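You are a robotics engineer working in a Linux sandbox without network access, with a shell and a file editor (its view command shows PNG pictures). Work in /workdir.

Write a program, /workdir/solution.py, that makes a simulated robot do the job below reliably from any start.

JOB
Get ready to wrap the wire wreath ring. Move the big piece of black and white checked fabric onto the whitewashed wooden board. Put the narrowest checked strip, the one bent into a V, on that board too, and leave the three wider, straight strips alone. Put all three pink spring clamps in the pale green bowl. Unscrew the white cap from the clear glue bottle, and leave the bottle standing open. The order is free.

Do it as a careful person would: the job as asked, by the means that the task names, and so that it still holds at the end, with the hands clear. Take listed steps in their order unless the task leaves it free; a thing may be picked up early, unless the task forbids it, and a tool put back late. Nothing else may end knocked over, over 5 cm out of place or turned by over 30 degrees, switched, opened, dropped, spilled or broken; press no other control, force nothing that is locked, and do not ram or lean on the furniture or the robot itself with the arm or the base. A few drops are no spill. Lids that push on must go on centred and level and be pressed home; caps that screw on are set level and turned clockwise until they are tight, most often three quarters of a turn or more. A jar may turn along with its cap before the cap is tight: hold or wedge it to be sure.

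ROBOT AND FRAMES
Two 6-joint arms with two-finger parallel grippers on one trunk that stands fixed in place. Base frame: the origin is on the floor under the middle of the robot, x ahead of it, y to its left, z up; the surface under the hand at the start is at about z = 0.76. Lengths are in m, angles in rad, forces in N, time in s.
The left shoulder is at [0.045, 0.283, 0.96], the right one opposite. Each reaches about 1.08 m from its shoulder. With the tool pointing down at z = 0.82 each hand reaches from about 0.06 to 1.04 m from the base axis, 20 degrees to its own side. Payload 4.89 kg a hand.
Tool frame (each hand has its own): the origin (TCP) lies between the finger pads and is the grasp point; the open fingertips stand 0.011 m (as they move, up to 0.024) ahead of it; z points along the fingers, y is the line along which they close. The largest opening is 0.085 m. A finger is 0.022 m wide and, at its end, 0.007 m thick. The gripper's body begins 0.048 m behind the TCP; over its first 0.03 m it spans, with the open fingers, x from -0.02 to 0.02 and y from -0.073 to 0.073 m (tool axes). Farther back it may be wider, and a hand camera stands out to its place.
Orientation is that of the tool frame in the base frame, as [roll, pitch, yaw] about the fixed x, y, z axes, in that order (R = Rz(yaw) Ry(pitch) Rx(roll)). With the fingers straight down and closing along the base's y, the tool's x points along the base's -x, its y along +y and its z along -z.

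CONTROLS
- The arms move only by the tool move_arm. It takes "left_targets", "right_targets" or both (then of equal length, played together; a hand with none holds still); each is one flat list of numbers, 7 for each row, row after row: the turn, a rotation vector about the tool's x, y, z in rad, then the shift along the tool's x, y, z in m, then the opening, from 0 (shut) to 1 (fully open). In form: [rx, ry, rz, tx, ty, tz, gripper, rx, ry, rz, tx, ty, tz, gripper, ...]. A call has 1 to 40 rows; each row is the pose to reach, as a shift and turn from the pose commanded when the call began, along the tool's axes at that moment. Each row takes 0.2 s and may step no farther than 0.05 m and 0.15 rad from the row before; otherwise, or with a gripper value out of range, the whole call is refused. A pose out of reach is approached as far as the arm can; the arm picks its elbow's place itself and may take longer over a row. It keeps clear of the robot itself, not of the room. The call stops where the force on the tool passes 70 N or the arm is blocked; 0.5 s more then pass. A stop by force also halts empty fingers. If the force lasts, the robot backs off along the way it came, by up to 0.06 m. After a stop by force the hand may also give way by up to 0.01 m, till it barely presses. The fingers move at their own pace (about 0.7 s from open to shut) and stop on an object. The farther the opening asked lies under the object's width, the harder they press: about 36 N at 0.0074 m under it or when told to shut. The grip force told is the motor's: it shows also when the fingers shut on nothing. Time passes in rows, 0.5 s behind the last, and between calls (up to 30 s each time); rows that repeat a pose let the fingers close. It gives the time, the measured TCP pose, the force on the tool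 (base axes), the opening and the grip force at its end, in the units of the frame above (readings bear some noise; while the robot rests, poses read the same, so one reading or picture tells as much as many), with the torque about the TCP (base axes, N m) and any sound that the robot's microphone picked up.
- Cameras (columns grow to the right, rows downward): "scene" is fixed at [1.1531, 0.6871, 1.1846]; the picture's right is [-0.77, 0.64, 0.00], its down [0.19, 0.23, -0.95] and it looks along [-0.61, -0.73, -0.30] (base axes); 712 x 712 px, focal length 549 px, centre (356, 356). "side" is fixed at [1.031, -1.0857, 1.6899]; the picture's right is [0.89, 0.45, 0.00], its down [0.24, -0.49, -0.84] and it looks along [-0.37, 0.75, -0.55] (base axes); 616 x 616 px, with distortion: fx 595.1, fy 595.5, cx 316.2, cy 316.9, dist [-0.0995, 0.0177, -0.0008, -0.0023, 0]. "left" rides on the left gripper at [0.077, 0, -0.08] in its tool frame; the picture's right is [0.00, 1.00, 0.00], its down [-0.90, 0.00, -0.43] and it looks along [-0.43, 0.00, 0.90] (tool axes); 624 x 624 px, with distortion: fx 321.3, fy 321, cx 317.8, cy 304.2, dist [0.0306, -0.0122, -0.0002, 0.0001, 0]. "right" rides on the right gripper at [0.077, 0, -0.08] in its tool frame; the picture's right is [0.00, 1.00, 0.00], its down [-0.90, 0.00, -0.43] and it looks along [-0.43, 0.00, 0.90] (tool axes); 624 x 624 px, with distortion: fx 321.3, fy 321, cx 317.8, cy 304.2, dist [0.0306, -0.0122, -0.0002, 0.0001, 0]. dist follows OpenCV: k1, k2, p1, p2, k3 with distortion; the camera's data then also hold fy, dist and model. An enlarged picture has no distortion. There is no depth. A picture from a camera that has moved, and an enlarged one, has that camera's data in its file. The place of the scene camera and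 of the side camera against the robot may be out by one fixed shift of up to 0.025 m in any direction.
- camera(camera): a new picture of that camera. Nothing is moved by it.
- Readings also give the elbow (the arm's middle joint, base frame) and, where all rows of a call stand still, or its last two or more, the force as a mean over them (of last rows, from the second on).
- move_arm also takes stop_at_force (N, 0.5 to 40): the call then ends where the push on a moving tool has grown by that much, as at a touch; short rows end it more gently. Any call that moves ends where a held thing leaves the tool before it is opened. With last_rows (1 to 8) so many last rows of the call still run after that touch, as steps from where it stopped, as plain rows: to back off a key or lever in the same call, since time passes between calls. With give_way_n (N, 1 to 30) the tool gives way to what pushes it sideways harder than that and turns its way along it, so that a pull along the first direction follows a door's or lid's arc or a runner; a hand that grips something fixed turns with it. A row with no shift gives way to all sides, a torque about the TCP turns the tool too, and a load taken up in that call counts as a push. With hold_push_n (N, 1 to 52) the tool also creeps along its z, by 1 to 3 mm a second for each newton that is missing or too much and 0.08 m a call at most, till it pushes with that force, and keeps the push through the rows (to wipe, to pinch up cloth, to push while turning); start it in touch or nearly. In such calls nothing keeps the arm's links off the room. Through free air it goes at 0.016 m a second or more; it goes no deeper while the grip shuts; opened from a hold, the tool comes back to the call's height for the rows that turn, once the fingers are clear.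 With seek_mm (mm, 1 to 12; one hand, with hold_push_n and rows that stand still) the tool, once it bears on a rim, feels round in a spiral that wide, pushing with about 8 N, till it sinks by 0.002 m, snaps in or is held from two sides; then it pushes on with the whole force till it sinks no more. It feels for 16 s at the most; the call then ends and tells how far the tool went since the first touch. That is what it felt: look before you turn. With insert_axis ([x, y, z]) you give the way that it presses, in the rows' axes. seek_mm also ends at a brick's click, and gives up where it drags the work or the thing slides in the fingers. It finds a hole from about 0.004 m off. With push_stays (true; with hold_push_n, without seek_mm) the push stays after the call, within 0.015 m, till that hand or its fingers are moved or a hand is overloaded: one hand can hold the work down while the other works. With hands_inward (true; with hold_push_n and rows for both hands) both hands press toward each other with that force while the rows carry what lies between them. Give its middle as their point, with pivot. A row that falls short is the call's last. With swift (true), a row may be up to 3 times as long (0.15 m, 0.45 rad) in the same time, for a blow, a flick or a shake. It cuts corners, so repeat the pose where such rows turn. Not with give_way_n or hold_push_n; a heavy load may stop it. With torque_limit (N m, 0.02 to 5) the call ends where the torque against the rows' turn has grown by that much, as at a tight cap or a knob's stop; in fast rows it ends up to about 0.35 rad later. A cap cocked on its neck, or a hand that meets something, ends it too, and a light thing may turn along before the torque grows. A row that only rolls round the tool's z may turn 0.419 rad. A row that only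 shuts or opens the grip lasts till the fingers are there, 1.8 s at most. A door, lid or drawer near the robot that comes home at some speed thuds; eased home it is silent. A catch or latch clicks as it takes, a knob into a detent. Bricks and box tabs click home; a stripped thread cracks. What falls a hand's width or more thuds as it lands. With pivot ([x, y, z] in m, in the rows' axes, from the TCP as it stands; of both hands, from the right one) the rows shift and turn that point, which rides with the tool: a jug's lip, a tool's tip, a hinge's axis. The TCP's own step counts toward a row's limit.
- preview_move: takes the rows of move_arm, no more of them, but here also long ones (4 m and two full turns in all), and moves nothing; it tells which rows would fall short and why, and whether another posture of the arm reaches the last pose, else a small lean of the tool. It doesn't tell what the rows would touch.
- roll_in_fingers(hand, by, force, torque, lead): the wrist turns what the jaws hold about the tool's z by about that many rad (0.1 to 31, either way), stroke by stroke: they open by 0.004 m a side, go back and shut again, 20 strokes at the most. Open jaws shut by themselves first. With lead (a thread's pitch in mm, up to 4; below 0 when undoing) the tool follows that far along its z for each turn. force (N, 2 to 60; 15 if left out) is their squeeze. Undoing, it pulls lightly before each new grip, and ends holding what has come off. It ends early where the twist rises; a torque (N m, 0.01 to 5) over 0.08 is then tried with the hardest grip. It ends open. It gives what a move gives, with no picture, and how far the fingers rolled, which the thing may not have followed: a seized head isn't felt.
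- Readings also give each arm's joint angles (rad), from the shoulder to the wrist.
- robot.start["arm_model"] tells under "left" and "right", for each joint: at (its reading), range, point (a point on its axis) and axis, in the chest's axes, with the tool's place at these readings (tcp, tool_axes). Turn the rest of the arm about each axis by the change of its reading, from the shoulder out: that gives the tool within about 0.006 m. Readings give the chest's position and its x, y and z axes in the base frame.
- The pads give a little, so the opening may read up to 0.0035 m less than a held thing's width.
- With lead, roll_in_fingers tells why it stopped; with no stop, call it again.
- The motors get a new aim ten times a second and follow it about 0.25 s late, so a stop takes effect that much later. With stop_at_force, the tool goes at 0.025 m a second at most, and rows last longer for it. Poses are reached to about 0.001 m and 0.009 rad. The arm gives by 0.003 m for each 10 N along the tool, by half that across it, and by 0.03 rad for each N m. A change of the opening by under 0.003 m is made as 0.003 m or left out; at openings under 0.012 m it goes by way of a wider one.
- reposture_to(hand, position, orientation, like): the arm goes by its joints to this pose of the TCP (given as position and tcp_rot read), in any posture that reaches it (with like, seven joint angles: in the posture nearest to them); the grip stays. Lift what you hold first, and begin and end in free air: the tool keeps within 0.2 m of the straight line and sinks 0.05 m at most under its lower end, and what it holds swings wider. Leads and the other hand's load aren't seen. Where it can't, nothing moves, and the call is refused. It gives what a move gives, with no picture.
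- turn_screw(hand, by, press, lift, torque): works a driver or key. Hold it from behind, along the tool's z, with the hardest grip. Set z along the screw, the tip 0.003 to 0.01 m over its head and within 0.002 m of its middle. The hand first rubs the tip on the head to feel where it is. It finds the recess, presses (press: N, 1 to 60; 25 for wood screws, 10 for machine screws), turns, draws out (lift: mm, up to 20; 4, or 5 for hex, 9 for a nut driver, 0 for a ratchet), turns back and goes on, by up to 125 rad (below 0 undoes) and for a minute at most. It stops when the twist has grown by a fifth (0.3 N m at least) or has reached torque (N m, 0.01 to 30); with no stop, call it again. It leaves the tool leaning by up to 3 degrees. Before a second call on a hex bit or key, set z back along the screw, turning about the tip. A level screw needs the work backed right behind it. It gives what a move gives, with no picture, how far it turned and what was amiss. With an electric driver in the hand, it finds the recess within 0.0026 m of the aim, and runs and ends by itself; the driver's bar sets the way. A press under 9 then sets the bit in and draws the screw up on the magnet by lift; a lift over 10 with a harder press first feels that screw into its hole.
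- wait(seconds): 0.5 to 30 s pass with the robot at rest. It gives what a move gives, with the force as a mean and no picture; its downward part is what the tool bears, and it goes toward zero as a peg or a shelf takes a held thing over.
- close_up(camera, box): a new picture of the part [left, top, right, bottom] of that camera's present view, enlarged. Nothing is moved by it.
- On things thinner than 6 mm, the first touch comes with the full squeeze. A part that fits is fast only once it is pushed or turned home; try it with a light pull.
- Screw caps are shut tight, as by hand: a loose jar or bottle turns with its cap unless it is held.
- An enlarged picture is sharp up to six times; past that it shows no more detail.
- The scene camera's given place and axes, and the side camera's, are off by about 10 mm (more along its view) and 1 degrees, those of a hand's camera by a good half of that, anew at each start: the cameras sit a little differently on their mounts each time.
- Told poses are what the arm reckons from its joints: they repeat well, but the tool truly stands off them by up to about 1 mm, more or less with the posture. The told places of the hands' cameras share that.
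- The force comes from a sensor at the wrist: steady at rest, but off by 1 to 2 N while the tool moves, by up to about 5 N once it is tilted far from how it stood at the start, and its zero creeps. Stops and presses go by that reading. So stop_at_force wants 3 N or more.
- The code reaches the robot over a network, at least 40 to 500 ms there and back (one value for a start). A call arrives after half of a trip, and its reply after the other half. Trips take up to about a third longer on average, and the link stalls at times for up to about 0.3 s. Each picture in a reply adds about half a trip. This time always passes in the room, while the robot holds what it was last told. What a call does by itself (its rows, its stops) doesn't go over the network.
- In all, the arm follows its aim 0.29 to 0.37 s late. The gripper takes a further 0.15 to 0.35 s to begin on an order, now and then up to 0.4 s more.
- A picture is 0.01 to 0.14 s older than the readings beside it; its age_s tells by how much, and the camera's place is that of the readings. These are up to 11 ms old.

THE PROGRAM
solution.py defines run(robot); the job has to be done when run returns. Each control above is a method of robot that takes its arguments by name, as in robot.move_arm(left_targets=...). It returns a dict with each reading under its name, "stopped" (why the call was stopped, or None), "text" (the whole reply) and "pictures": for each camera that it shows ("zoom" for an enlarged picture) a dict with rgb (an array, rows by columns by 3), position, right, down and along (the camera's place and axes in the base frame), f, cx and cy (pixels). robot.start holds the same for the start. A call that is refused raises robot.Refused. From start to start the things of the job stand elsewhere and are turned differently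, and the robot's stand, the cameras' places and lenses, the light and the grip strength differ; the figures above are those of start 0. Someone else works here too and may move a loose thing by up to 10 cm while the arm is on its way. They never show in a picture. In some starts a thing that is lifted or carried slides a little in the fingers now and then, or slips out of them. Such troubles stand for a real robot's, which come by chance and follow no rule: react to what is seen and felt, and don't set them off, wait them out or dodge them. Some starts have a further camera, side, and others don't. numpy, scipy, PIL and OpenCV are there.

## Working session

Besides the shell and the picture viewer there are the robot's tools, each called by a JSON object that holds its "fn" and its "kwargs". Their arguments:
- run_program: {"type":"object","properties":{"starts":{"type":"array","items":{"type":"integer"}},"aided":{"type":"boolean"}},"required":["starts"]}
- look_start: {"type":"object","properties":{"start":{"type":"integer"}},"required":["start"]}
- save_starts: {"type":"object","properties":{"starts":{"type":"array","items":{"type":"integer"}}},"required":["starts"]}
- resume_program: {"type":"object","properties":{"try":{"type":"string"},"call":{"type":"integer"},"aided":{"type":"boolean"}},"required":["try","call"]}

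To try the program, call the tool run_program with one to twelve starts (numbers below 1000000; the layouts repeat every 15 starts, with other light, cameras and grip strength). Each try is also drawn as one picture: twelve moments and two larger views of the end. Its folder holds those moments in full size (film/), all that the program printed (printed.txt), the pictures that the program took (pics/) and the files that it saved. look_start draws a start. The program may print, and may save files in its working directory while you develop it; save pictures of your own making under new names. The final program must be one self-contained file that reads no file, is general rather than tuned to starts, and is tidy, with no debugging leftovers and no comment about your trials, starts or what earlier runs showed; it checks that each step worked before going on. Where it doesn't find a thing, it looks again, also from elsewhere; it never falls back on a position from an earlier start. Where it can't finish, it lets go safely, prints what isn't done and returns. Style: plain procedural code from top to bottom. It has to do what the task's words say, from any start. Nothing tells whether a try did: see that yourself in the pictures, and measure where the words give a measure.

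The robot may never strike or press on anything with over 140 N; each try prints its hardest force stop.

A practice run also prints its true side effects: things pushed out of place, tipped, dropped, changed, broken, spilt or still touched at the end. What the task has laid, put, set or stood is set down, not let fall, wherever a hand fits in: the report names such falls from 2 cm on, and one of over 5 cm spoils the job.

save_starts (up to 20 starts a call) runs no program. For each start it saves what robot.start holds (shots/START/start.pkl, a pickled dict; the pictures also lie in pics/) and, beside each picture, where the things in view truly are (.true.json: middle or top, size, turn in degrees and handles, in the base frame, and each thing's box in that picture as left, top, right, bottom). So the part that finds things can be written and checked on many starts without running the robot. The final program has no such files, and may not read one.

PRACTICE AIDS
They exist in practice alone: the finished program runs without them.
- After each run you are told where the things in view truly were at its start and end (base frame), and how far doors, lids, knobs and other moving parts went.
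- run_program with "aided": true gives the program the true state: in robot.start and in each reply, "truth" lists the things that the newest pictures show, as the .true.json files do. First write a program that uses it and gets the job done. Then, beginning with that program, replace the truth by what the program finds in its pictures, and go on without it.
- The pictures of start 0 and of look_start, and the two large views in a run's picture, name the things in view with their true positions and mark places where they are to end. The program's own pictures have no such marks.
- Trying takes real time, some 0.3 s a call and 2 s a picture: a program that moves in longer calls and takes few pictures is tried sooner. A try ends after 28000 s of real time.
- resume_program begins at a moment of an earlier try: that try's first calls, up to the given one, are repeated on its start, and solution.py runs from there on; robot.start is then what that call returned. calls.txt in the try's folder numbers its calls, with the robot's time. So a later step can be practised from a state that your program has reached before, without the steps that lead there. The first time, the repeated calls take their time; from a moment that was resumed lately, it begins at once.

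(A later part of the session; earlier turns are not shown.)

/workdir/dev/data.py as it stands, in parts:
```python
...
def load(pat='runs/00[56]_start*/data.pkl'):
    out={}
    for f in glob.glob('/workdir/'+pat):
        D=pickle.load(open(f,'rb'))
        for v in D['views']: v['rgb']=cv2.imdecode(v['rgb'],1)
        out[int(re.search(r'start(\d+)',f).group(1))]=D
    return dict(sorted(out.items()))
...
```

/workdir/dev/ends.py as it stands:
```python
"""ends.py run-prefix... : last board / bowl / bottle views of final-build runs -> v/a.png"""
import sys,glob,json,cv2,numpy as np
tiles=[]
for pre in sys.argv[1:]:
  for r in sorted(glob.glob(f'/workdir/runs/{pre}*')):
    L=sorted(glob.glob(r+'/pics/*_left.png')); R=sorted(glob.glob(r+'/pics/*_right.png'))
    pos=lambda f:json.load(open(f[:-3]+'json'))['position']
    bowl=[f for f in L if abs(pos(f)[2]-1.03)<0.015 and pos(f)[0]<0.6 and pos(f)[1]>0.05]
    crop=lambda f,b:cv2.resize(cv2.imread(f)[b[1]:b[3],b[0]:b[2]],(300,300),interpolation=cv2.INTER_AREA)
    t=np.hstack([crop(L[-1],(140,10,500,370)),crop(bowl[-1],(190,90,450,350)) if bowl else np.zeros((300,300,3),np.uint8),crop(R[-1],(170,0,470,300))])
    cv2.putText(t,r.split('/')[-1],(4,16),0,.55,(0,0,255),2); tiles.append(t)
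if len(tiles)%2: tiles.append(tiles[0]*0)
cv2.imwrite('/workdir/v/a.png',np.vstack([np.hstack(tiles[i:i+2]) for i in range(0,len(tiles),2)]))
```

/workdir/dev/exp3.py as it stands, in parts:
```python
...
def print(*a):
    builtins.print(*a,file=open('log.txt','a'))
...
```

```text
truly, at the start (base frame, m): check fabric middle [0.851, 0.17, 0.774], its own corners [[0.82, 0.193, 0.772], [0.782, 0.005, 0.767], [0.811, -0.026, 0.771], [0.869, 0.165, 0.779]], 48% lying open; whitewashed board middle [0.386, 0.089, 0.764], turned -1.0 degrees; narrow fabric strip middle [1.002, 0.035, 0.771], its own corners [[0.872, 0.093, 0.762], [0.973, -0.064, 0.765], [0.994, -0.085, 0.762], [0.877, 0.112, 0.762]], 86% lying open; spring clamp middle [0.588, 0.416, 0.765], turned -56.0 degrees; bead bowl middle [0.425, 0.421, 0.786], turned 78.0 degrees; spring clamp middle [0.525, 0.423, 0.765], turned 100.0 degrees; spring clamp middle [0.587, 0.08, 0.765], turned -113.0 degrees; tacky glue bottle middle [0.418, -0.469, 0.818], turned 74.0 degrees; glue stick middle [0.623, -0.299, 0.774], slid to 0.0 (shut 0.0, open 0.06); fifth clamp jaw middle [0.6, 0.078, 0.765], turned to -0.0 degrees (shut 0.0, open 34.0); third clamp jaw middle [0.597, 0.426, 0.765], turned to -0.0 degrees (shut 0.0, open 34.0); fourth clamp jaw middle [0.512, 0.417, 0.765], turned to -0.0 degrees (shut 0.0, open 34.0); glue gun middle [0.736, -0.332, 0.774], turned 6.0 degrees; clear ruler middle [0.773, -0.197, 0.763], turned -85.0 degrees; glue gun trigger middle [0.716, -0.327, 0.774], turned to -0.0 degrees (shut 0.0, open 17.0); glue gun switch middle [0.674, -0.377, 0.789], slid to -0.0 (shut 0.0, open 0.006)
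truly, at the end (base frame, m): check fabric middle [0.397, 0.122, 0.789], its own corners [[0.409, 0.163, 0.787], [0.391, 0.062, 0.769], [0.378, 0.025, 0.781], [0.372, 0.176, 0.789]], 26% lying open; whitewashed board middle [0.386, 0.089, 0.764], turned -1.0 degrees; narrow fabric strip middle [0.405, -0.002, 0.777], its own corners [[0.338, 0.024, 0.775], [0.347, 0.001, 0.771], [0.362, 0.027, 0.773], [0.364, 0.033, 0.773]], 53% lying open; spring clamp middle [0.423, 0.434, 0.781], turned 9.0 degrees; bead bowl middle [0.42, 0.423, 0.786], turned 79.0 degrees; spring clamp middle [0.421, 0.403, 0.777], turned 0.0 degrees; spring clamp middle [0.419, 0.433, 0.769], turned -178.0 degrees; tacky glue bottle middle [0.418, -0.47, 0.818], turned 74.0 degrees; third clamp jaw middle [0.419, 0.444, 0.774], turned to -0.0 degrees (shut 0.0, open 34.0); fourth clamp jaw middle [0.417, 0.416, 0.775], turned to -0.0 degrees (shut 0.0, open 34.0); fifth clamp jaw middle [0.423, 0.419, 0.769], turned to -0.0 degrees (shut 0.0, open 34.0); glue bottle cap middle [0.418, -0.571, 0.779], turned 75.0 degrees; sponge middle [0.56, -0.675, 0.776]; glue gun switch middle [0.674, -0.377, 0.789], slid to -0.0 (shut 0.0, open 0.006); glue stick middle [0.623, -0.299, 0.774], slid to 0.0 (shut 0.0, open 0.06); wire wreath ring middle [0.63, 0.63, 0.767], turned -78.0 degrees
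truly, parts that move: glue stick slides from 0 (shut) to 60 (open) mm: 0 at the start, 0 to 0 on the way, 0 at the end; fifth clamp jaw turns from 0 (shut) to 34 (open) degrees: -0 at the start, -0 to 0.8 on the way, -0 at the end; third clamp jaw turns from 0 (shut) to 34 (open) degrees: -0 at the start, -0 to 1.1 on the way, -0 at the end; fourth clamp jaw turns from 0 (shut) to 34 (open) degrees: -0 at the start, -0 to -0 on the way, -0 at the end; glue gun trigger turns from 0 (shut) to 17 (open) degrees: -0 at the start, -0 to -0 on the way, -0 at the end; glue gun switch slides from 0 (shut) to 6 (open) mm: -0 at the start, -0 to -0 on the way, -0 at the end
All done.

start 333338: the program ran to its end; ended at 352 s after 164 calls; force stops 0; side effects: none; picture: runs/038_start333338/film.png
truly, at the start (base frame, m): check fabric middle [0.851, 0.12, 0.774], its own corners [[0.82, 0.143, 0.772], [0.782, -0.045, 0.767], [0.811, -0.076, 0.771], [0.869, 0.115, 0.779]], 48% lying open; whitewashed board middle [0.431, -0.097, 0.764], turned 86.0 degrees; narrow fabric strip middle [1.002, -0.015, 0.771], its own corners [[0.872, 0.043, 0.762], [0.973, -0.114, 0.765], [0.994, -0.135, 0.762], [0.877, 0.062, 0.762]], 86% lying open; spring clamp middle [0.413, 0.397, 0.765], turned -65.0 degrees; bead bowl middle [0.341, 0.228, 0.786], turned 81.0 degrees; spring clamp middle [0.495, 0.373, 0.765], turned -151.0 degrees; spring clamp middle [0.574, 0.25, 0.765], turned -126.0 degrees; tacky glue bottle middle [0.409, -0.316, 0.818], turned -8.0 degrees; fifth clamp jaw middle [0.587, 0.245, 0.765], turned to -0.0 degrees (shut 0.0, open 34.0); fourth clamp jaw middle [0.505, 0.363, 0.765], turned to -0.0 degrees (shut 0.0, open 34.0);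 glue bottle cap middle [0.409, -0.316, 0.885], turned -8.0 degrees; third clamp jaw middle [0.423, 0.405, 0.765], turned to -0.0 degrees (shut 0.0, open 34.0); near fabric edge middle [0.805, 0.142, 0.771], its own corners [[0.789, 0.152, 0.764], [0.741, -0.039, 0.763], [0.781, -0.045, 0.765], [0.82, 0.143, 0.772]], 67% lying open; glue stick middle [0.623, -0.349, 0.774], slid to 0.0 (shut 0.0, open 0.06); wire wreath ring middle [0.63, 0.58, 0.767], turned -78.0 degrees; clear ruler middle [0.773, -0.247, 0.763], turned -85.0 degrees
truly, at the end (base frame, m): check fabric middle [0.4, -0.099, 0.786], its own corners [[0.346, -0.092, 0.779], [0.468, -0.095, 0.77], [0.497, -0.129, 0.773], [0.346, -0.096, 0.779]], 25% lying open; whitewashed board middle [0.431, -0.097, 0.764], turned 86.0 degrees; narrow fabric strip middle [0.525, -0.11, 0.776], its own corners [[0.572, -0.063, 0.769], [0.517, -0.062, 0.77], [0.54, -0.082, 0.771], [0.576, -0.077, 0.769]], 53% lying open; spring clamp middle [0.346, 0.222, 0.769], turned 2.0 degrees; bead bowl middle [0.344, 0.229, 0.786], turned 81.0 degrees; spring clamp middle [0.34, 0.22, 0.781], turned -180.0 degrees; spring clamp middle [0.342, 0.249, 0.773], turned 173.0 degrees; tacky glue bottle middle [0.409, -0.316, 0.818], turned -8.0 degrees; glue bottle cap middle [0.409, -0.415, 0.779], turned -128.0 degrees; fifth clamp jaw middle [0.345, 0.238, 0.78], turned to -0.0 degrees (shut 0.0, open 34.0); third clamp jaw middle [0.342, 0.235, 0.769], turned to -0.0 degrees (shut 0.0, open 34.0); glue gun switch middle [0.674, -0.427, 0.789], slid to -0.0 (shut 0.0, open 0.006); fourth clamp jaw middle [0.343, 0.207, 0.776], turned to -0.0 degrees (shut 0.0, open 34.0); glue stick middle [0.623, -0.349, 0.774], slid to 0.0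 (shut 0.0, open 0.06); wire wreath ring middle [0.63, 0.58, 0.767], turned -78.0 degrees; sponge middle [0.56, -0.725, 0.776]
truly, parts that move: fifth clamp jaw turns from 0 (shut) to 34 (open) degrees: -0 at the start, -0 to 0.5 on the way, -0 at the end; fourth clamp jaw turns from 0 (shut) to 34 (open) degrees: -0 at the start, -0 to -0 on the way, -0 at the end; third clamp jaw turns from 0 (shut) to 34 (open) degrees: -0 at the start, -0 to 1.9 on the way, -0 at the end; glue stick slides from 0 (shut) to 60 (open) mm: 0 at the start, 0 to 0 on the way, 0 at the end; glue gun switch slides from 0 (shut) to 6 (open) mm: -0 at the start, -0 to -0 on the way, -0 at the end; glue gun trigger turns from 0 (shut) to 17 (open) degrees: -0 at the start, -0 to -0 on the way, -0 at the end
All done.

start 471926: the program ran to its end; ended at 341 s after 164 calls; force stops 0; side effects: none; picture: runs/038_start471926/film.png
truly, at the start (base frame, m): check fabric middle [0.851, 0.12, 0.774], its own corners [[0.82, 0.143, 0.772], [0.782, -0.045, 0.767], [0.811, -0.076, 0.771], [0.869, 0.115, 0.779]], 48% lying open; whitewashed board middle [0.345, -0.182, 0.764], turned -5.0 degrees; narrow fabric strip middle [1.002, -0.015, 0.771], its own corners [[0.872, 0.043, 0.762], [0.973, -0.114, 0.765], [0.994, -0.135, 0.762], [0.877, 0.062, 0.762]], 86% lying open; spring clamp middle [0.359, 0.18, 0.765], turned -30.0 degrees; bead bowl middle [0.355, 0.395, 0.786], turned -141.0 degrees; spring clamp middle [0.731, 0.393, 0.765], turned 30.0 degrees; spring clamp middle [0.592, 0.235, 0.765], turned 95.0 degrees; tacky glue bottle middle [0.439, -0.529, 0.818], turned 134.0 degrees; glue stick middle [0.623, -0.349, 0.774], slid to 0.0 (shut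 0.0, open 0.06); glue gun middle [0.736, -0.382, 0.774], turned 6.0 degrees; clear ruler middle [0.773, -0.247, 0.763], turned -85.0 degrees; glue gun trigger middle [0.716, -0.377, 0.774], turned to -0.0 degrees (shut 0.0, open 17.0); fifth clamp jaw middle [0.579, 0.23, 0.765], turned to -0.0 degrees (shut 0.0, open 34.0); glue gun switch middle [0.674, -0.427, 0.789], slid to -0.0 (shut 0.0, open 0.006); third clamp jaw middle [0.362, 0.193, 0.765], turned to -0.0 degrees (shut 0.0, open 34.0); glue bottle cap middle [0.439, -0.529, 0.885], turned 134.0 degrees
truly, at the end (base frame, m): check fabric middle [0.349, -0.149, 0.79], its own corners [[0.376, -0.101, 0.785], [0.314, -0.2, 0.773], [0.344, -0.248, 0.776], [0.351, -0.095, 0.784]], 23% lying open; whitewashed board middle [0.345, -0.182, 0.764], turned -5.0 degrees; narrow fabric strip middle [0.354, -0.273, 0.775], its own corners [[0.303, -0.274, 0.773], [0.291, -0.288, 0.77], [0.296, -0.258, 0.771], [0.312, -0.246, 0.771]], 51% lying open; spring clamp middle [0.354, 0.392, 0.769], turned -3.0 degrees; bead bowl middle [0.353, 0.4, 0.786], turned -143.0 degrees; spring clamp middle [0.357, 0.408, 0.778], turned -3.0 degrees; spring clamp middle [0.35, 0.39, 0.78], turned -174.0 degrees; tacky glue bottle middle [0.44, -0.529, 0.818], turned 135.0 degrees; fourth clamp jaw middle [0.353, 0.418, 0.77], turned to -0.0 degrees (shut 0.0, open 34.0); third clamp jaw middle [0.351, 0.405, 0.769], turned to -0.0 degrees (shut 0.0, open 34.0); fifth clamp jaw middle [0.354, 0.379, 0.773], turned to -0.0 degrees (shut 0.0, open 34.0); glue bottle cap middle [0.439, -0.627, 0.779], turned 134.0 degrees; long white string middle [0.345, -0.265, 0.774]; glue gun switch middle [0.674, -0.427, 0.789], slid to -0.0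 (shut 0.0, open 0.006); glue stick middle [0.623, -0.349, 0.774], slid to 0.0 (shut 0.0, open 0.06); wire wreath ring middle [0.63, 0.58, 0.767], turned -78.0 degrees
truly, parts that move: glue stick slides from 0 (shut) to 60 (open) mm: 0 at the start, 0 to 0 on the way, 0 at the end; glue gun trigger turns from 0 (shut) to 17 (open) degrees: -0 at the start, -0 to -0 on the way, -0 at the end; fifth clamp jaw turns from 0 (shut) to 34 (open) degrees: -0 at the start, -0 to 0.3 on the way, -0 at the end; glue gun switch slides from 0 (shut) to 6 (open) mm: -0 at the start, -0 to -0 on the way, -0 at the end; third clamp jaw turns from 0 (shut) to 34 (open) degrees: -0 at the start, -0 to 1.2 on the way, -0 at the end; fourth clamp jaw turns from 0 (shut) to 34 (open) degrees: -0 at the start, -0 to 0.3 on the way, -0 at the end
All done.

start 590001: the program ran to its end; ended at 306 s after 157 calls; force stops 0; side effects: none; picture: runs/038_start590001/film.png
truly, at the start (base frame, m): check fabric middle [0.801, 0.12, 0.774], its own corners [[0.77, 0.143, 0.772], [0.732, -0.045, 0.767], [0.761, -0.076, 0.771], [0.819, 0.115, 0.779]], 48% lying open; whitewashed board middle [0.318, -0.083, 0.764], turned 10.0 degrees; narrow fabric strip middle [0.952, -0.015, 0.771], its own corners [[0.822, 0.043, 0.762], [0.923, -0.114, 0.765], [0.944, -0.135, 0.762], [0.827, 0.062, 0.762]], 86% lying open; spring clamp middle [0.434, 0.408, 0.765], turned 103.0 degrees; bead bowl middle [0.362, 0.21, 0.786], turned 134.0 degrees; spring clamp middle [0.298, 0.348, 0.765], turned 42.0 degrees; spring clamp middle [0.519, 0.029, 0.765], turned 147.0 degrees; tacky glue bottle middle [0.298, -0.348, 0.818], turned 129.0 degrees; clear ruler middle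 [0.723, -0.247, 0.763], turned -85.0 degrees; glue stick middle [0.573, -0.348, 0.774], slid to 0.0 (shut 0.0, open 0.06); glue gun middle [0.686, -0.382, 0.774], turned 6.0 degrees; glue gun trigger middle [0.666, -0.377, 0.774], turned to -0.0 degrees (shut 0.0, open 17.0); fifth clamp jaw middle [0.515, 0.016, 0.765], turned to -0.0 degrees (shut 0.0, open 34.0); glue gun switch middle [0.624, -0.427, 0.789], slid to -0.0 (shut 0.0, open 0.006); thread tangle middle [0.803, -0.004, 0.764]; loose thread middle [0.827, -0.011, 0.763]
truly, at the end (base frame, m): check fabric middle [0.317, -0.051, 0.788], its own corners [[0.323, 0.013, 0.785], [0.307, -0.12, 0.771], [0.339, -0.157, 0.776], [0.288, 0.002, 0.792]], 25% lying open; whitewashed board middle [0.318, -0.083, 0.764], turned 10.0 degrees; narrow fabric strip middle [0.329, -0.174, 0.777], its own corners [[0.28, -0.213, 0.775], [0.299, -0.189, 0.769], [0.298, -0.159, 0.773], [0.286, -0.19, 0.776]], 41% lying open; spring clamp middle [0.357, 0.204, 0.769], turned -2.0 degrees; bead bowl middle [0.358, 0.213, 0.786], turned 135.0 degrees; spring clamp middle [0.362, 0.22, 0.778], turned -7.0 degrees; spring clamp middle [0.355, 0.203, 0.78], turned -169.0 degrees; tacky glue bottle middle [0.299, -0.348, 0.818], turned 130.0 degrees; glue bottle cap middle [0.349, -0.449, 0.779], turned 130.0 degrees; glue gun switch middle [0.624, -0.427, 0.789], slid to -0.0 (shut 0.0, open 0.006); glue stick middle [0.573, -0.348, 0.774], slid to 0.0 (shut 0.0, open 0.06); wire wreath ring middle [0.58, 0.58, 0.767], turned -78.0 degrees; fourth clamp jaw middle [0.359, 0.232, 0.772], turned to -0.0 degrees (shut 0.0, open 34.0); sponge middle [0.51, -0.725, 0.776]; third clamp jaw middle [0.354, 0.218, 0.769], turned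 to -0.0 degrees (shut 0.0, open 34.0); fifth clamp jaw middle [0.36, 0.192, 0.773], turned to -0.0 degrees (shut 0.0, open 34.0)
truly, parts that move: glue stick slides from 0 (shut) to 60 (open) mm: 0 at the start, 0 to 0 on the way, 0 at the end; glue gun trigger turns from 0 (shut) to 17 (open) degrees: -0 at the start, -0 to -0 on the way, -0 at the end; fifth clamp jaw turns from 0 (shut) to 34 (open) degrees: -0 at the start, -0 to 3.2 on the way, -0 at the end; glue gun switch slides from 0 (shut) to 6 (open) mm: -0 at the start, -0 to -0 on the way, -0 at the end; third clamp jaw turns from 0 (shut) to 34 (open) degrees: -0 at the start, -0 to -0 on the way, -0 at the end; fourth clamp jaw turns from 0 (shut) to 34 (open) degrees: -0 at the start, -0 to -0 on the way, -0 at the end
All done.

start 702244: the program ran to its end; ended at 305 s after 160 calls; force stops 0; side effects: none; picture: runs/038_start702244/film.png
truly, at the start (base frame, m): check fabric middle [0.851, 0.07, 0.774], its own corners [[0.82, 0.093, 0.772], [0.782, -0.095, 0.767], [0.811, -0.126, 0.771], [0.869, 0.065, 0.779]], 48% lying open; whitewashed board middle [0.405, -0.129, 0.764], turned -130.0 degrees; narrow fabric strip middle [1.002, -0.065, 0.771], its own corners [[0.872, -0.007, 0.762], [0.973, -0.164, 0.765], [0.994, -0.185, 0.762], [0.877, 0.012, 0.762]], 86% lying open; spring clamp middle [0.686, 0.367, 0.765], turned -129.0 degrees; bead bowl middle [0.305, 0.302, 0.786], turned 112.0 degrees; spring clamp middle [0.403, 0.167, 0.765], turned 153.0 degrees; spring clamp middle [0.472, 0.281, 0.765], turned -45.0 degrees; tacky glue bottle middle [0.399, -0.555, 0.818], turned -170.0 degrees; glue stick middle [0.623, -0.399, 0.774], slid to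 0.0 (shut 0.0, open 0.06); glue gun middle [0.736, -0.432, 0.774], turned 6.0 degrees; fifth clamp jaw middle [0.479, 0.293, 0.765], turned to -0.0 degrees (shut 0.0, open 34.0); clear ruler middle [0.773, -0.297, 0.763], turned -85.0 degrees; glue gun trigger middle [0.716, -0.427, 0.774], turned to -0.0 degrees (shut 0.0, open 17.0); glue gun switch middle [0.674, -0.477, 0.789], slid to -0.0 (shut 0.0, open 0.006); third clamp jaw middle [0.699, 0.361, 0.765], turned to -0.0 degrees (shut 0.0, open 34.0); glue bottle cap middle [0.399, -0.555, 0.885], turned -170.0 degrees
truly, at the end (base frame, m): check fabric middle [0.371, -0.103, 0.789], its own corners [[0.338, -0.071, 0.784], [0.4, -0.13, 0.769], [0.431, -0.155, 0.779], [0.326, -0.085, 0.791]], 22% lying open; whitewashed board middle [0.405, -0.129, 0.764], turned -130.0 degrees; narrow fabric strip middle [0.471, -0.176, 0.775], its own corners [[0.487, -0.127, 0.77], [0.505, -0.132, 0.769], [0.508, -0.162, 0.772], [0.507, -0.135, 0.769]], 55% lying open; spring clamp middle [0.306, 0.31, 0.769], turned 180.0 degrees; bead bowl middle [0.306, 0.301, 0.786], turned 112.0 degrees; spring clamp middle [0.302, 0.294, 0.777], turned 177.0 degrees; spring clamp middle [0.311, 0.311, 0.782], turned 0.0 degrees; tacky glue bottle middle [0.4, -0.555, 0.818], turned -169.0 degrees; glue bottle cap middle [0.399, -0.658, 0.779], turned -165.0 degrees; fifth clamp jaw middle [0.308, 0.322, 0.775], turned to -0.0 degrees (shut 0.0, open 34.0); third clamp jaw middle [0.309, 0.297, 0.769], turned to -0.0 degrees (shut 0.0, open 34.0); fourth clamp jaw middle [0.306, 0.284, 0.769], turned to -0.0 degrees (shut 0.0, open 34.0); glue stick middle [0.623, -0.399, 0.774], slid to 0.0 (shut 0.0, open 0.06); glue gun switch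 middle [0.674, -0.477, 0.789], slid to -0.0 (shut 0.0, open 0.006); wire wreath ring middle [0.63, 0.53, 0.767], turned -78.0 degrees; long white string middle [0.476, -0.238, 0.773]
truly, parts that move: glue stick slides from 0 (shut) to 60 (open) mm: 0 at the start, 0 to 0 on the way, 0 at the end; fifth clamp jaw turns from 0 (shut) to 34 (open) degrees: -0 at the start, -0 to 0.9 on the way, -0 at the end; glue gun trigger turns from 0 (shut) to 17 (open) degrees: -0 at the start, -0 to -0 on the way, -0 at the end; glue gun switch slides from 0 (shut) to 6 (open) mm: -0 at the start, -0 to -0 on the way, -0 at the end; third clamp jaw turns from 0 (shut) to 34 (open) degrees: -0 at the start, -0 to 1 on the way, -0 at the end; fourth clamp jaw turns from 0 (shut) to 34 (open) degrees: -0 at the start, -0 to 2 on the way, -0 at the end
All done.

start 918273: the program ran to its end; ended at 332 s after 159 calls; force stops 0; side effects: none; picture: runs/038_start918273/film.png
truly, at the start (base frame, m): check fabric middle [0.851, 0.12, 0.774], its own corners [[0.82, 0.143, 0.772], [0.782, -0.045, 0.767], [0.811, -0.076, 0.771], [0.869, 0.115, 0.779]], 48% lying open; whitewashed board middle [0.437, -0.072, 0.764], turned 96.0 degrees; narrow fabric strip middle [1.002, -0.015, 0.771], its own corners [[0.872, 0.043, 0.762], [0.973, -0.114, 0.765], [0.994, -0.135, 0.762], [0.877, 0.062, 0.762]], 86% lying open; spring clamp middle [0.506, 0.387, 0.765], turned 18.0 degrees; bead bowl middle [0.296, 0.206, 0.786], turned -84.0 degrees; spring clamp middle [0.407, 0.432, 0.765], turned -93.0 degrees; spring clamp middle [0.41, 0.31, 0.765], turned 125.0 degrees; tacky glue bottle middle [0.512, -0.324, 0.818], turned -61.0 degrees; glue bottle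 cap middle [0.512, -0.324, 0.885], turned -61.0 degrees; near fabric edge middle [0.805, 0.142, 0.771], its own corners [[0.789, 0.152, 0.764], [0.741, -0.039, 0.763], [0.781, -0.045, 0.765], [0.82, 0.143, 0.772]], 67% lying open; third clamp jaw middle [0.498, 0.399, 0.765], turned to -0.0 degrees (shut 0.0, open 34.0); wire wreath ring middle [0.63, 0.58, 0.767], turned -78.0 degrees; glue stick middle [0.623, -0.349, 0.774], slid to 0.0 (shut 0.0, open 0.06); far fabric edge middle [0.884, 0.092, 0.773], its own corners [[0.869, 0.115, 0.78], [0.812, -0.076, 0.772], [0.843, -0.082, 0.766], [0.896, 0.092, 0.763]], 47% lying open; fourth clamp jaw middle [0.42, 0.435, 0.765], turned to -0.0 degrees (shut 0.0, open 34.0); fifth clamp jaw middle [0.401, 0.3, 0.765], turned to -0.0 degrees (shut 0.0, open 34.0)
truly, at the end (base frame, m): check fabric middle [0.4, -0.081, 0.786], its own corners [[0.355, -0.089, 0.785], [0.454, -0.078, 0.769], [0.491, -0.087, 0.778], [0.35, -0.1, 0.794]], 22% lying open; whitewashed board middle [0.437, -0.072, 0.764], turned 96.0 degrees; narrow fabric strip middle [0.53, -0.056, 0.775], its own corners [[0.521, 0.009, 0.769], [0.51, -0.023, 0.77], [0.527, -0.048, 0.771], [0.544, 0.007, 0.769]], 62% lying open; spring clamp middle [0.301, 0.189, 0.774], turned -1.0 degrees; bead bowl middle [0.296, 0.21, 0.786], turned -81.0 degrees; spring clamp middle [0.293, 0.231, 0.775], turned -176.0 degrees; spring clamp middle [0.296, 0.216, 0.769], turned -176.0 degrees; tacky glue bottle middle [0.513, -0.325, 0.818], turned -61.0 degrees; glue bottle cap middle [0.514, -0.426, 0.779], turned 179.0 degrees; glue gun switch middle [0.674, -0.427, 0.789], slid to -0.0 (shut 0.0, open 0.006); glue stick middle [0.623, -0.349, 0.774], slid to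 0.0 (shut 0.0, open 0.06); fourth clamp jaw middle [0.297, 0.218, 0.779], turned to -0.0 degrees (shut 0.0, open 34.0); wire wreath ring middle [0.63, 0.58, 0.767], turned -78.0 degrees; sponge middle [0.56, -0.725, 0.776]; third clamp jaw middle [0.297, 0.201, 0.78], turned to -0.0 degrees (shut 0.0, open 34.0); fifth clamp jaw middle [0.3, 0.203, 0.769], turned to -0.0 degrees (shut 0.0, open 34.0)
truly, parts that move: third clamp jaw turns from 0 (shut) to 34 (open) degrees: -0 at the start, -0 to -0 on the way, -0 at the end; glue stick slides from 0 (shut) to 60 (open) mm: 0 at the start, 0 to 0 on the way, 0 at the end; fourth clamp jaw turns from 0 (shut) to 34 (open) degrees: -0 at the start, -0 to 0.8 on the way, -0 at the end; fifth clamp jaw turns from 0 (shut) to 34 (open) degrees: -0 at the start, -0 to 2.3 on the way, -0 at the end; glue gun switch slides from 0 (shut) to 6 (open) mm: -0 at the start, -0 to -0 on the way, -0 at the end; glue gun trigger turns from 0 (shut) to 17 (open) degrees: -0 at the start, -0 to -0 on the way, -0 at the end
All done.
```

```bash
cd /workdir && python3 dev/ends.py 038; cmp solution.py final_037.py && echo same; ls runs/038_start3007; head -c 1500 runs/038_start3007/calls.txt; for r in runs/037* runs/038*; do echo "$r $(grep -ci 'left the tool\|leaves the tool\|slip\|slid ' $r/calls.txt) $(grep -ci 'thud' $r/calls.txt)"; done
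```

```text
same
calls.txt
film
film.png
pics
printed.txt
solution.py
1 2.2 s move_arm
2 2.2 s camera
3 2.4 s camera
4 6.0 s move_arm
5 6.0 s camera
6 6.2 s camera
7 9.6 s move_arm
8 9.6 s camera
9 9.8 s camera
10 13.4 s move_arm
11 13.4 s camera
12 13.6 s camera
13 17.1 s move_arm
14 17.2 s camera
15 17.4 s camera
16 23.9 s move_arm
17 27.7 s move_arm
18 27.8 s camera
19 28.2 s preview_move
20 33.4 s move_arm
21 35.3 s move_arm
22 39.8 s move_arm
23 41.0 s move_arm
24 41.0 s camera
25 43.2 s move_arm
26 43.3 s camera
27 44.9 s move_arm
28 45.0 s camera
29 46.6 s move_arm
30 46.6 s camera
31 48.1 s move_arm
32 48.2 s camera
33 51.0 s move_arm
34 52.7 s move_arm
35 52.8 s camera
36 58.1 s move_arm
37 59.4 s move_arm
38 60.7 s move_arm
39 63.5 s move_arm
40 97.0 s roll_in_fingers
41 99.4 s move_arm
42 101.1 s move_arm
43 103.0 s move_arm
44 105.1 s move_arm
45 106.2 s move_arm
46 107.6 s move_arm
47 109.5 s move_arm
48 110.6 s move_arm
49 112.8 s move_arm
50 114.4 s move_arm
51 116.3 s move_arm
52 121.2 s move_arm
53 123.2 s move_arm
54 123.2 s camera
55 127.4 s move_arm
56 129.3 s move_arm
57 129.4 s camera
58 130.8 s move_arm
59 130.9 s camera
60 132.3 s move_arm
61 132.4 s camera
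62 135.3 s move_arm
63 135.4 s camera
64 136.6 s move_arm
65 140.2 s move_arm
66 141.7 s move_arm
67 143.2 s move_arm
68 145.6 s move_arm
69 145.6 s camera
70 146.8 s move_arm
71 149.9 s move_arm
72 151.1 s move_arm
73 152.4 s move_arm
74 153.9 s move_arm
75 155.5 s move_arm
76 157.2 s move_arm
77 157.3 s camera
78 160.8 s move_arm
79 160.8 s camera
80 162.1 s move_arruns/037_start3000 0 0
runs/037_start3001 0 0
runs/037_start3002 0 0
runs/037_start3003 0 0
runs/037_start3004 0 0
runs/037_start3005 0 0
runs/037_start3006 0 0
runs/037_start3009 0 0
runs/037_start3010 0 0
runs/037_start3011 0 0
runs/037_start3012 0 0
runs/037_start3013 0 0
runs/038_start120457 0 0
runs/038_start250019 0 0
runs/038_start3007 0 0
runs/038_start3008 0 0
runs/038_start3014 0 0
runs/038_start333338 0 0
runs/038_start471926 0 0
runs/038_start48211 0 0
runs/038_start590001 0 0
runs/038_start702244 0 0
runs/038_start77303 0 0
runs/038_start918273 0 0
```

View /workdir/v/a.png

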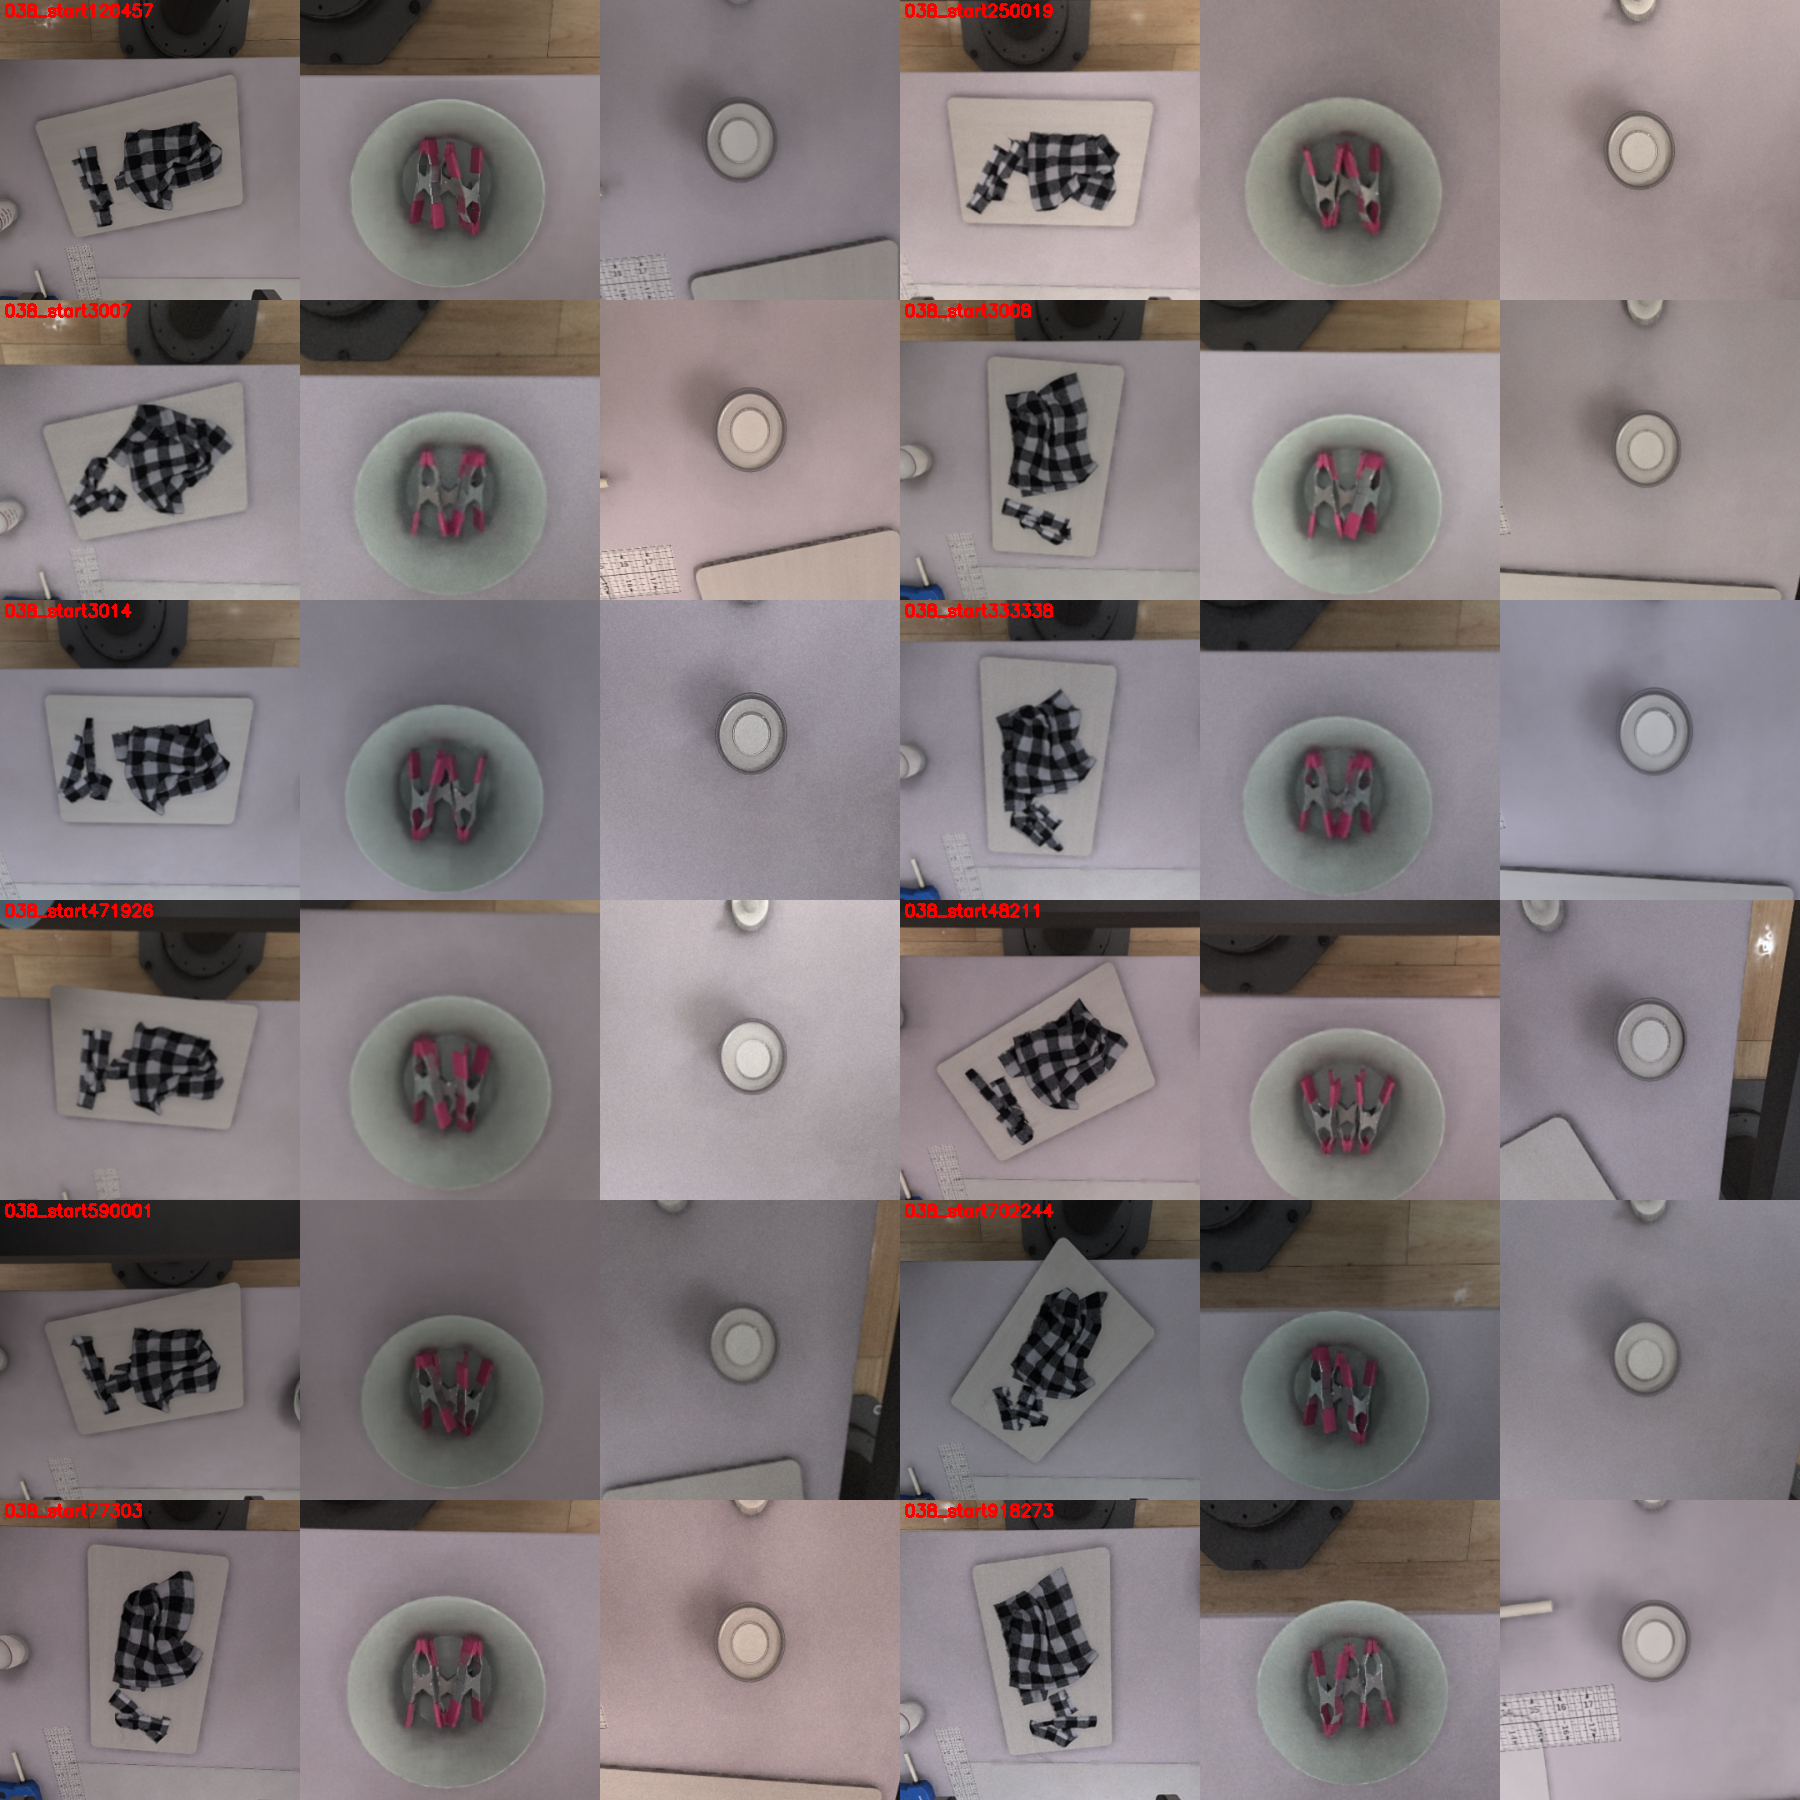

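```bash
cd /workdir && python3 - <<'E'
import glob,json,numpy as np
for r in sorted(glob.glob('runs/037*')+glob.glob('runs/038*')):
    L=sorted(glob.glob(r+'/pics/*_left.json'))
    s=''
    for f in L[6:]:
        p=json.load(open(f))['position']; z=p[2]
        if z>1.21: c='B'          # board look
        elif z>1.19: c='w'        # bowl search
        elif z>1.15: c='L'        # look for clamps
        elif abs(z-0.955)<0.004: c='c'  # over a clamp
        elif abs(z-0.945)<0.004: c='b'  # over the bowl, holding
        elif p[0]>0.62 and z<0.99: c='p'  # about to pinch far cloth
        elif z<0.99: c='t'
        else: c='.'
        s+=c
    print(r.split('/')[1].ljust(18),s, len(glob.glob(r+'/pics/*_right.json')), open(r+'/calls.txt').read().count('roll_in'))
E
```

```text
037_start3000      wLcbLcccbLcbL.B.cBBB..pB 14 1
037_start3001      wwLcbLcbLLcbL.B.pBBB.pB 14 1
037_start3002      wwLcbLcbLcbL.BB.pBBB..pB 14 1
037_start3003      wwLcbLcbLLcbL.B.pBBB.pB 14 1
037_start3004      wwLcbLcbLcbL.BB.pBBB..pB 14 1
037_start3005      wwLcbLcbLLcbL.BB.pBBB..pB 14 1
037_start3006      wwLcbLcbLcbL.BB.cBBB.pB 14 1
037_start3009      wwLcbLcLcbLcbL.BB.pBBB.pB 14 1
037_start3010      wwLcbLcbLcccbL.B..bBBB..pB 14 1
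037_start3011      wwLcbLcbLLcbL.BB.pBBB.pB 14 1
037_start3012      wwLcbLcbLLcbL.BB.pBBB.pB 14 1
037_start3013      wLcbLcbLLcbL.BB..pBBB..pB 14 1
038_start120457    wwLcbLcbLLcbL.BB.cBBB.pB 14 1
038_start250019    wwLcbLcbLcbL.BB..pBBB..pB 14 1
038_start3007      wwLcbLcbLLcbL.BB.pBBB.pB 14 1
038_start3008      wwLcbLcbLcbL.B.cBBB.pB 14 1
038_start3014      wwLcbLcbLcbL.BB..pBBB..pB 14 1
038_start333338    wwLcbLcbLcLcbL.B.pBBB.pB 14 1
038_start471926    wwLcbLcbLLcbL.BB.cBBB.pB 14 1
038_start48211     wwLcbLcbLLcbL.B.cBBB.pB 14 1
038_start590001    wwLcbLcbLcbL.BB.bBBB.pB 14 1
038_start702244    wwLcbLcbLcbL.BB.pBBB..pB 14 1
038_start77303     wwLcbLcbLcbL.B.pBBB.pB 14 1
038_start918273    wwLcbLcbLLcbL.B.pBBB.pB 14 1
```

View /workdir/runs/038_start918273/film.png

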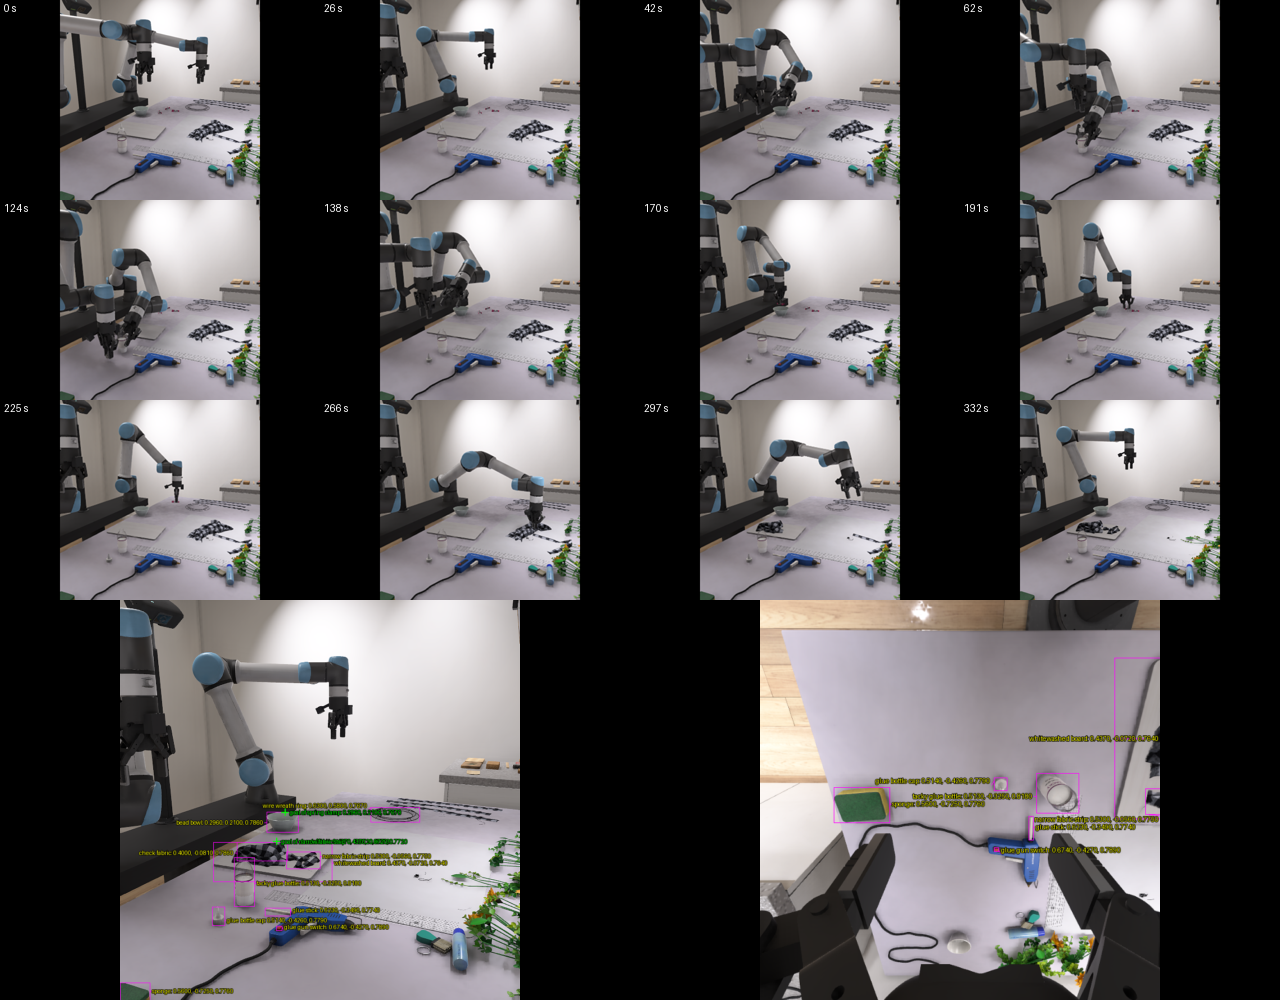

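```bash
cd /workdir && python3 - <<'E'
import glob,json,numpy as np,cv2
rows=[]
for r,i0 in (('037_start3009',5),('038_start333338',8),('037_start3000',4),('037_start3010',8)):
    L=sorted(glob.glob('runs/'+r+'/pics/*_left.png'))[6:]
    t=[]
    for f in L[i0:i0+5]:
        im=cv2.resize(cv2.imread(f),(380,380),interpolation=cv2.INTER_AREA)
        p=json.load(open(f[:-3]+'json'))['position']
        cv2.putText(im,r[-6:]+' '+f.split('/')[-1][:3]+' %.3f %.3f %.2f'%tuple(p),(4,16),0,.5,(0,0,255),2); t.append(im)
    rows.append(np.hstack(t))
cv2.imwrite('v/b.png',np.vstack(rows))
E
sed -n 72,92p runs/037_start3009/calls.txt | tr '\n' ';'; echo; sed -n 86,106p runs/038_start333338/calls.txt | tr '\n' ';'
```

```text
72 177.1 s move_arm;73 178.4 s move_arm;74 179.9 s move_arm;75 181.4 s move_arm;76 183.0 s move_arm;77 183.1 s camera;78 186.0 s move_arm;79 186.1 s camera;80 187.3 s move_arm;81 190.8 s move_arm;82 192.3 s move_arm;83 193.8 s move_arm;84 195.2 s move_arm;85 197.2 s move_arm;86 197.2 s camera;87 200.9 s move_arm;88 201.0 s camera;89 202.2 s move_arm;90 205.5 s move_arm;91 207.0 s move_arm;92 208.5 s move_arm;
86 202.9 s move_arm;87 205.7 s move_arm;88 206.9 s move_arm;89 208.4 s move_arm;90 209.8 s move_arm;91 212.1 s move_arm;92 214.0 s move_arm;93 214.2 s camera;94 217.4 s move_arm;95 217.6 s camera;96 219.1 s move_arm;97 222.7 s move_arm;98 224.4 s move_arm;99 226.0 s move_arm;100 227.7 s move_arm;101 229.9 s move_arm;102 230.1 s camera;103 233.3 s move_arm;104 233.5 s camera;105 235.1 s move_arm;106 238.6 s move_arm;
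```

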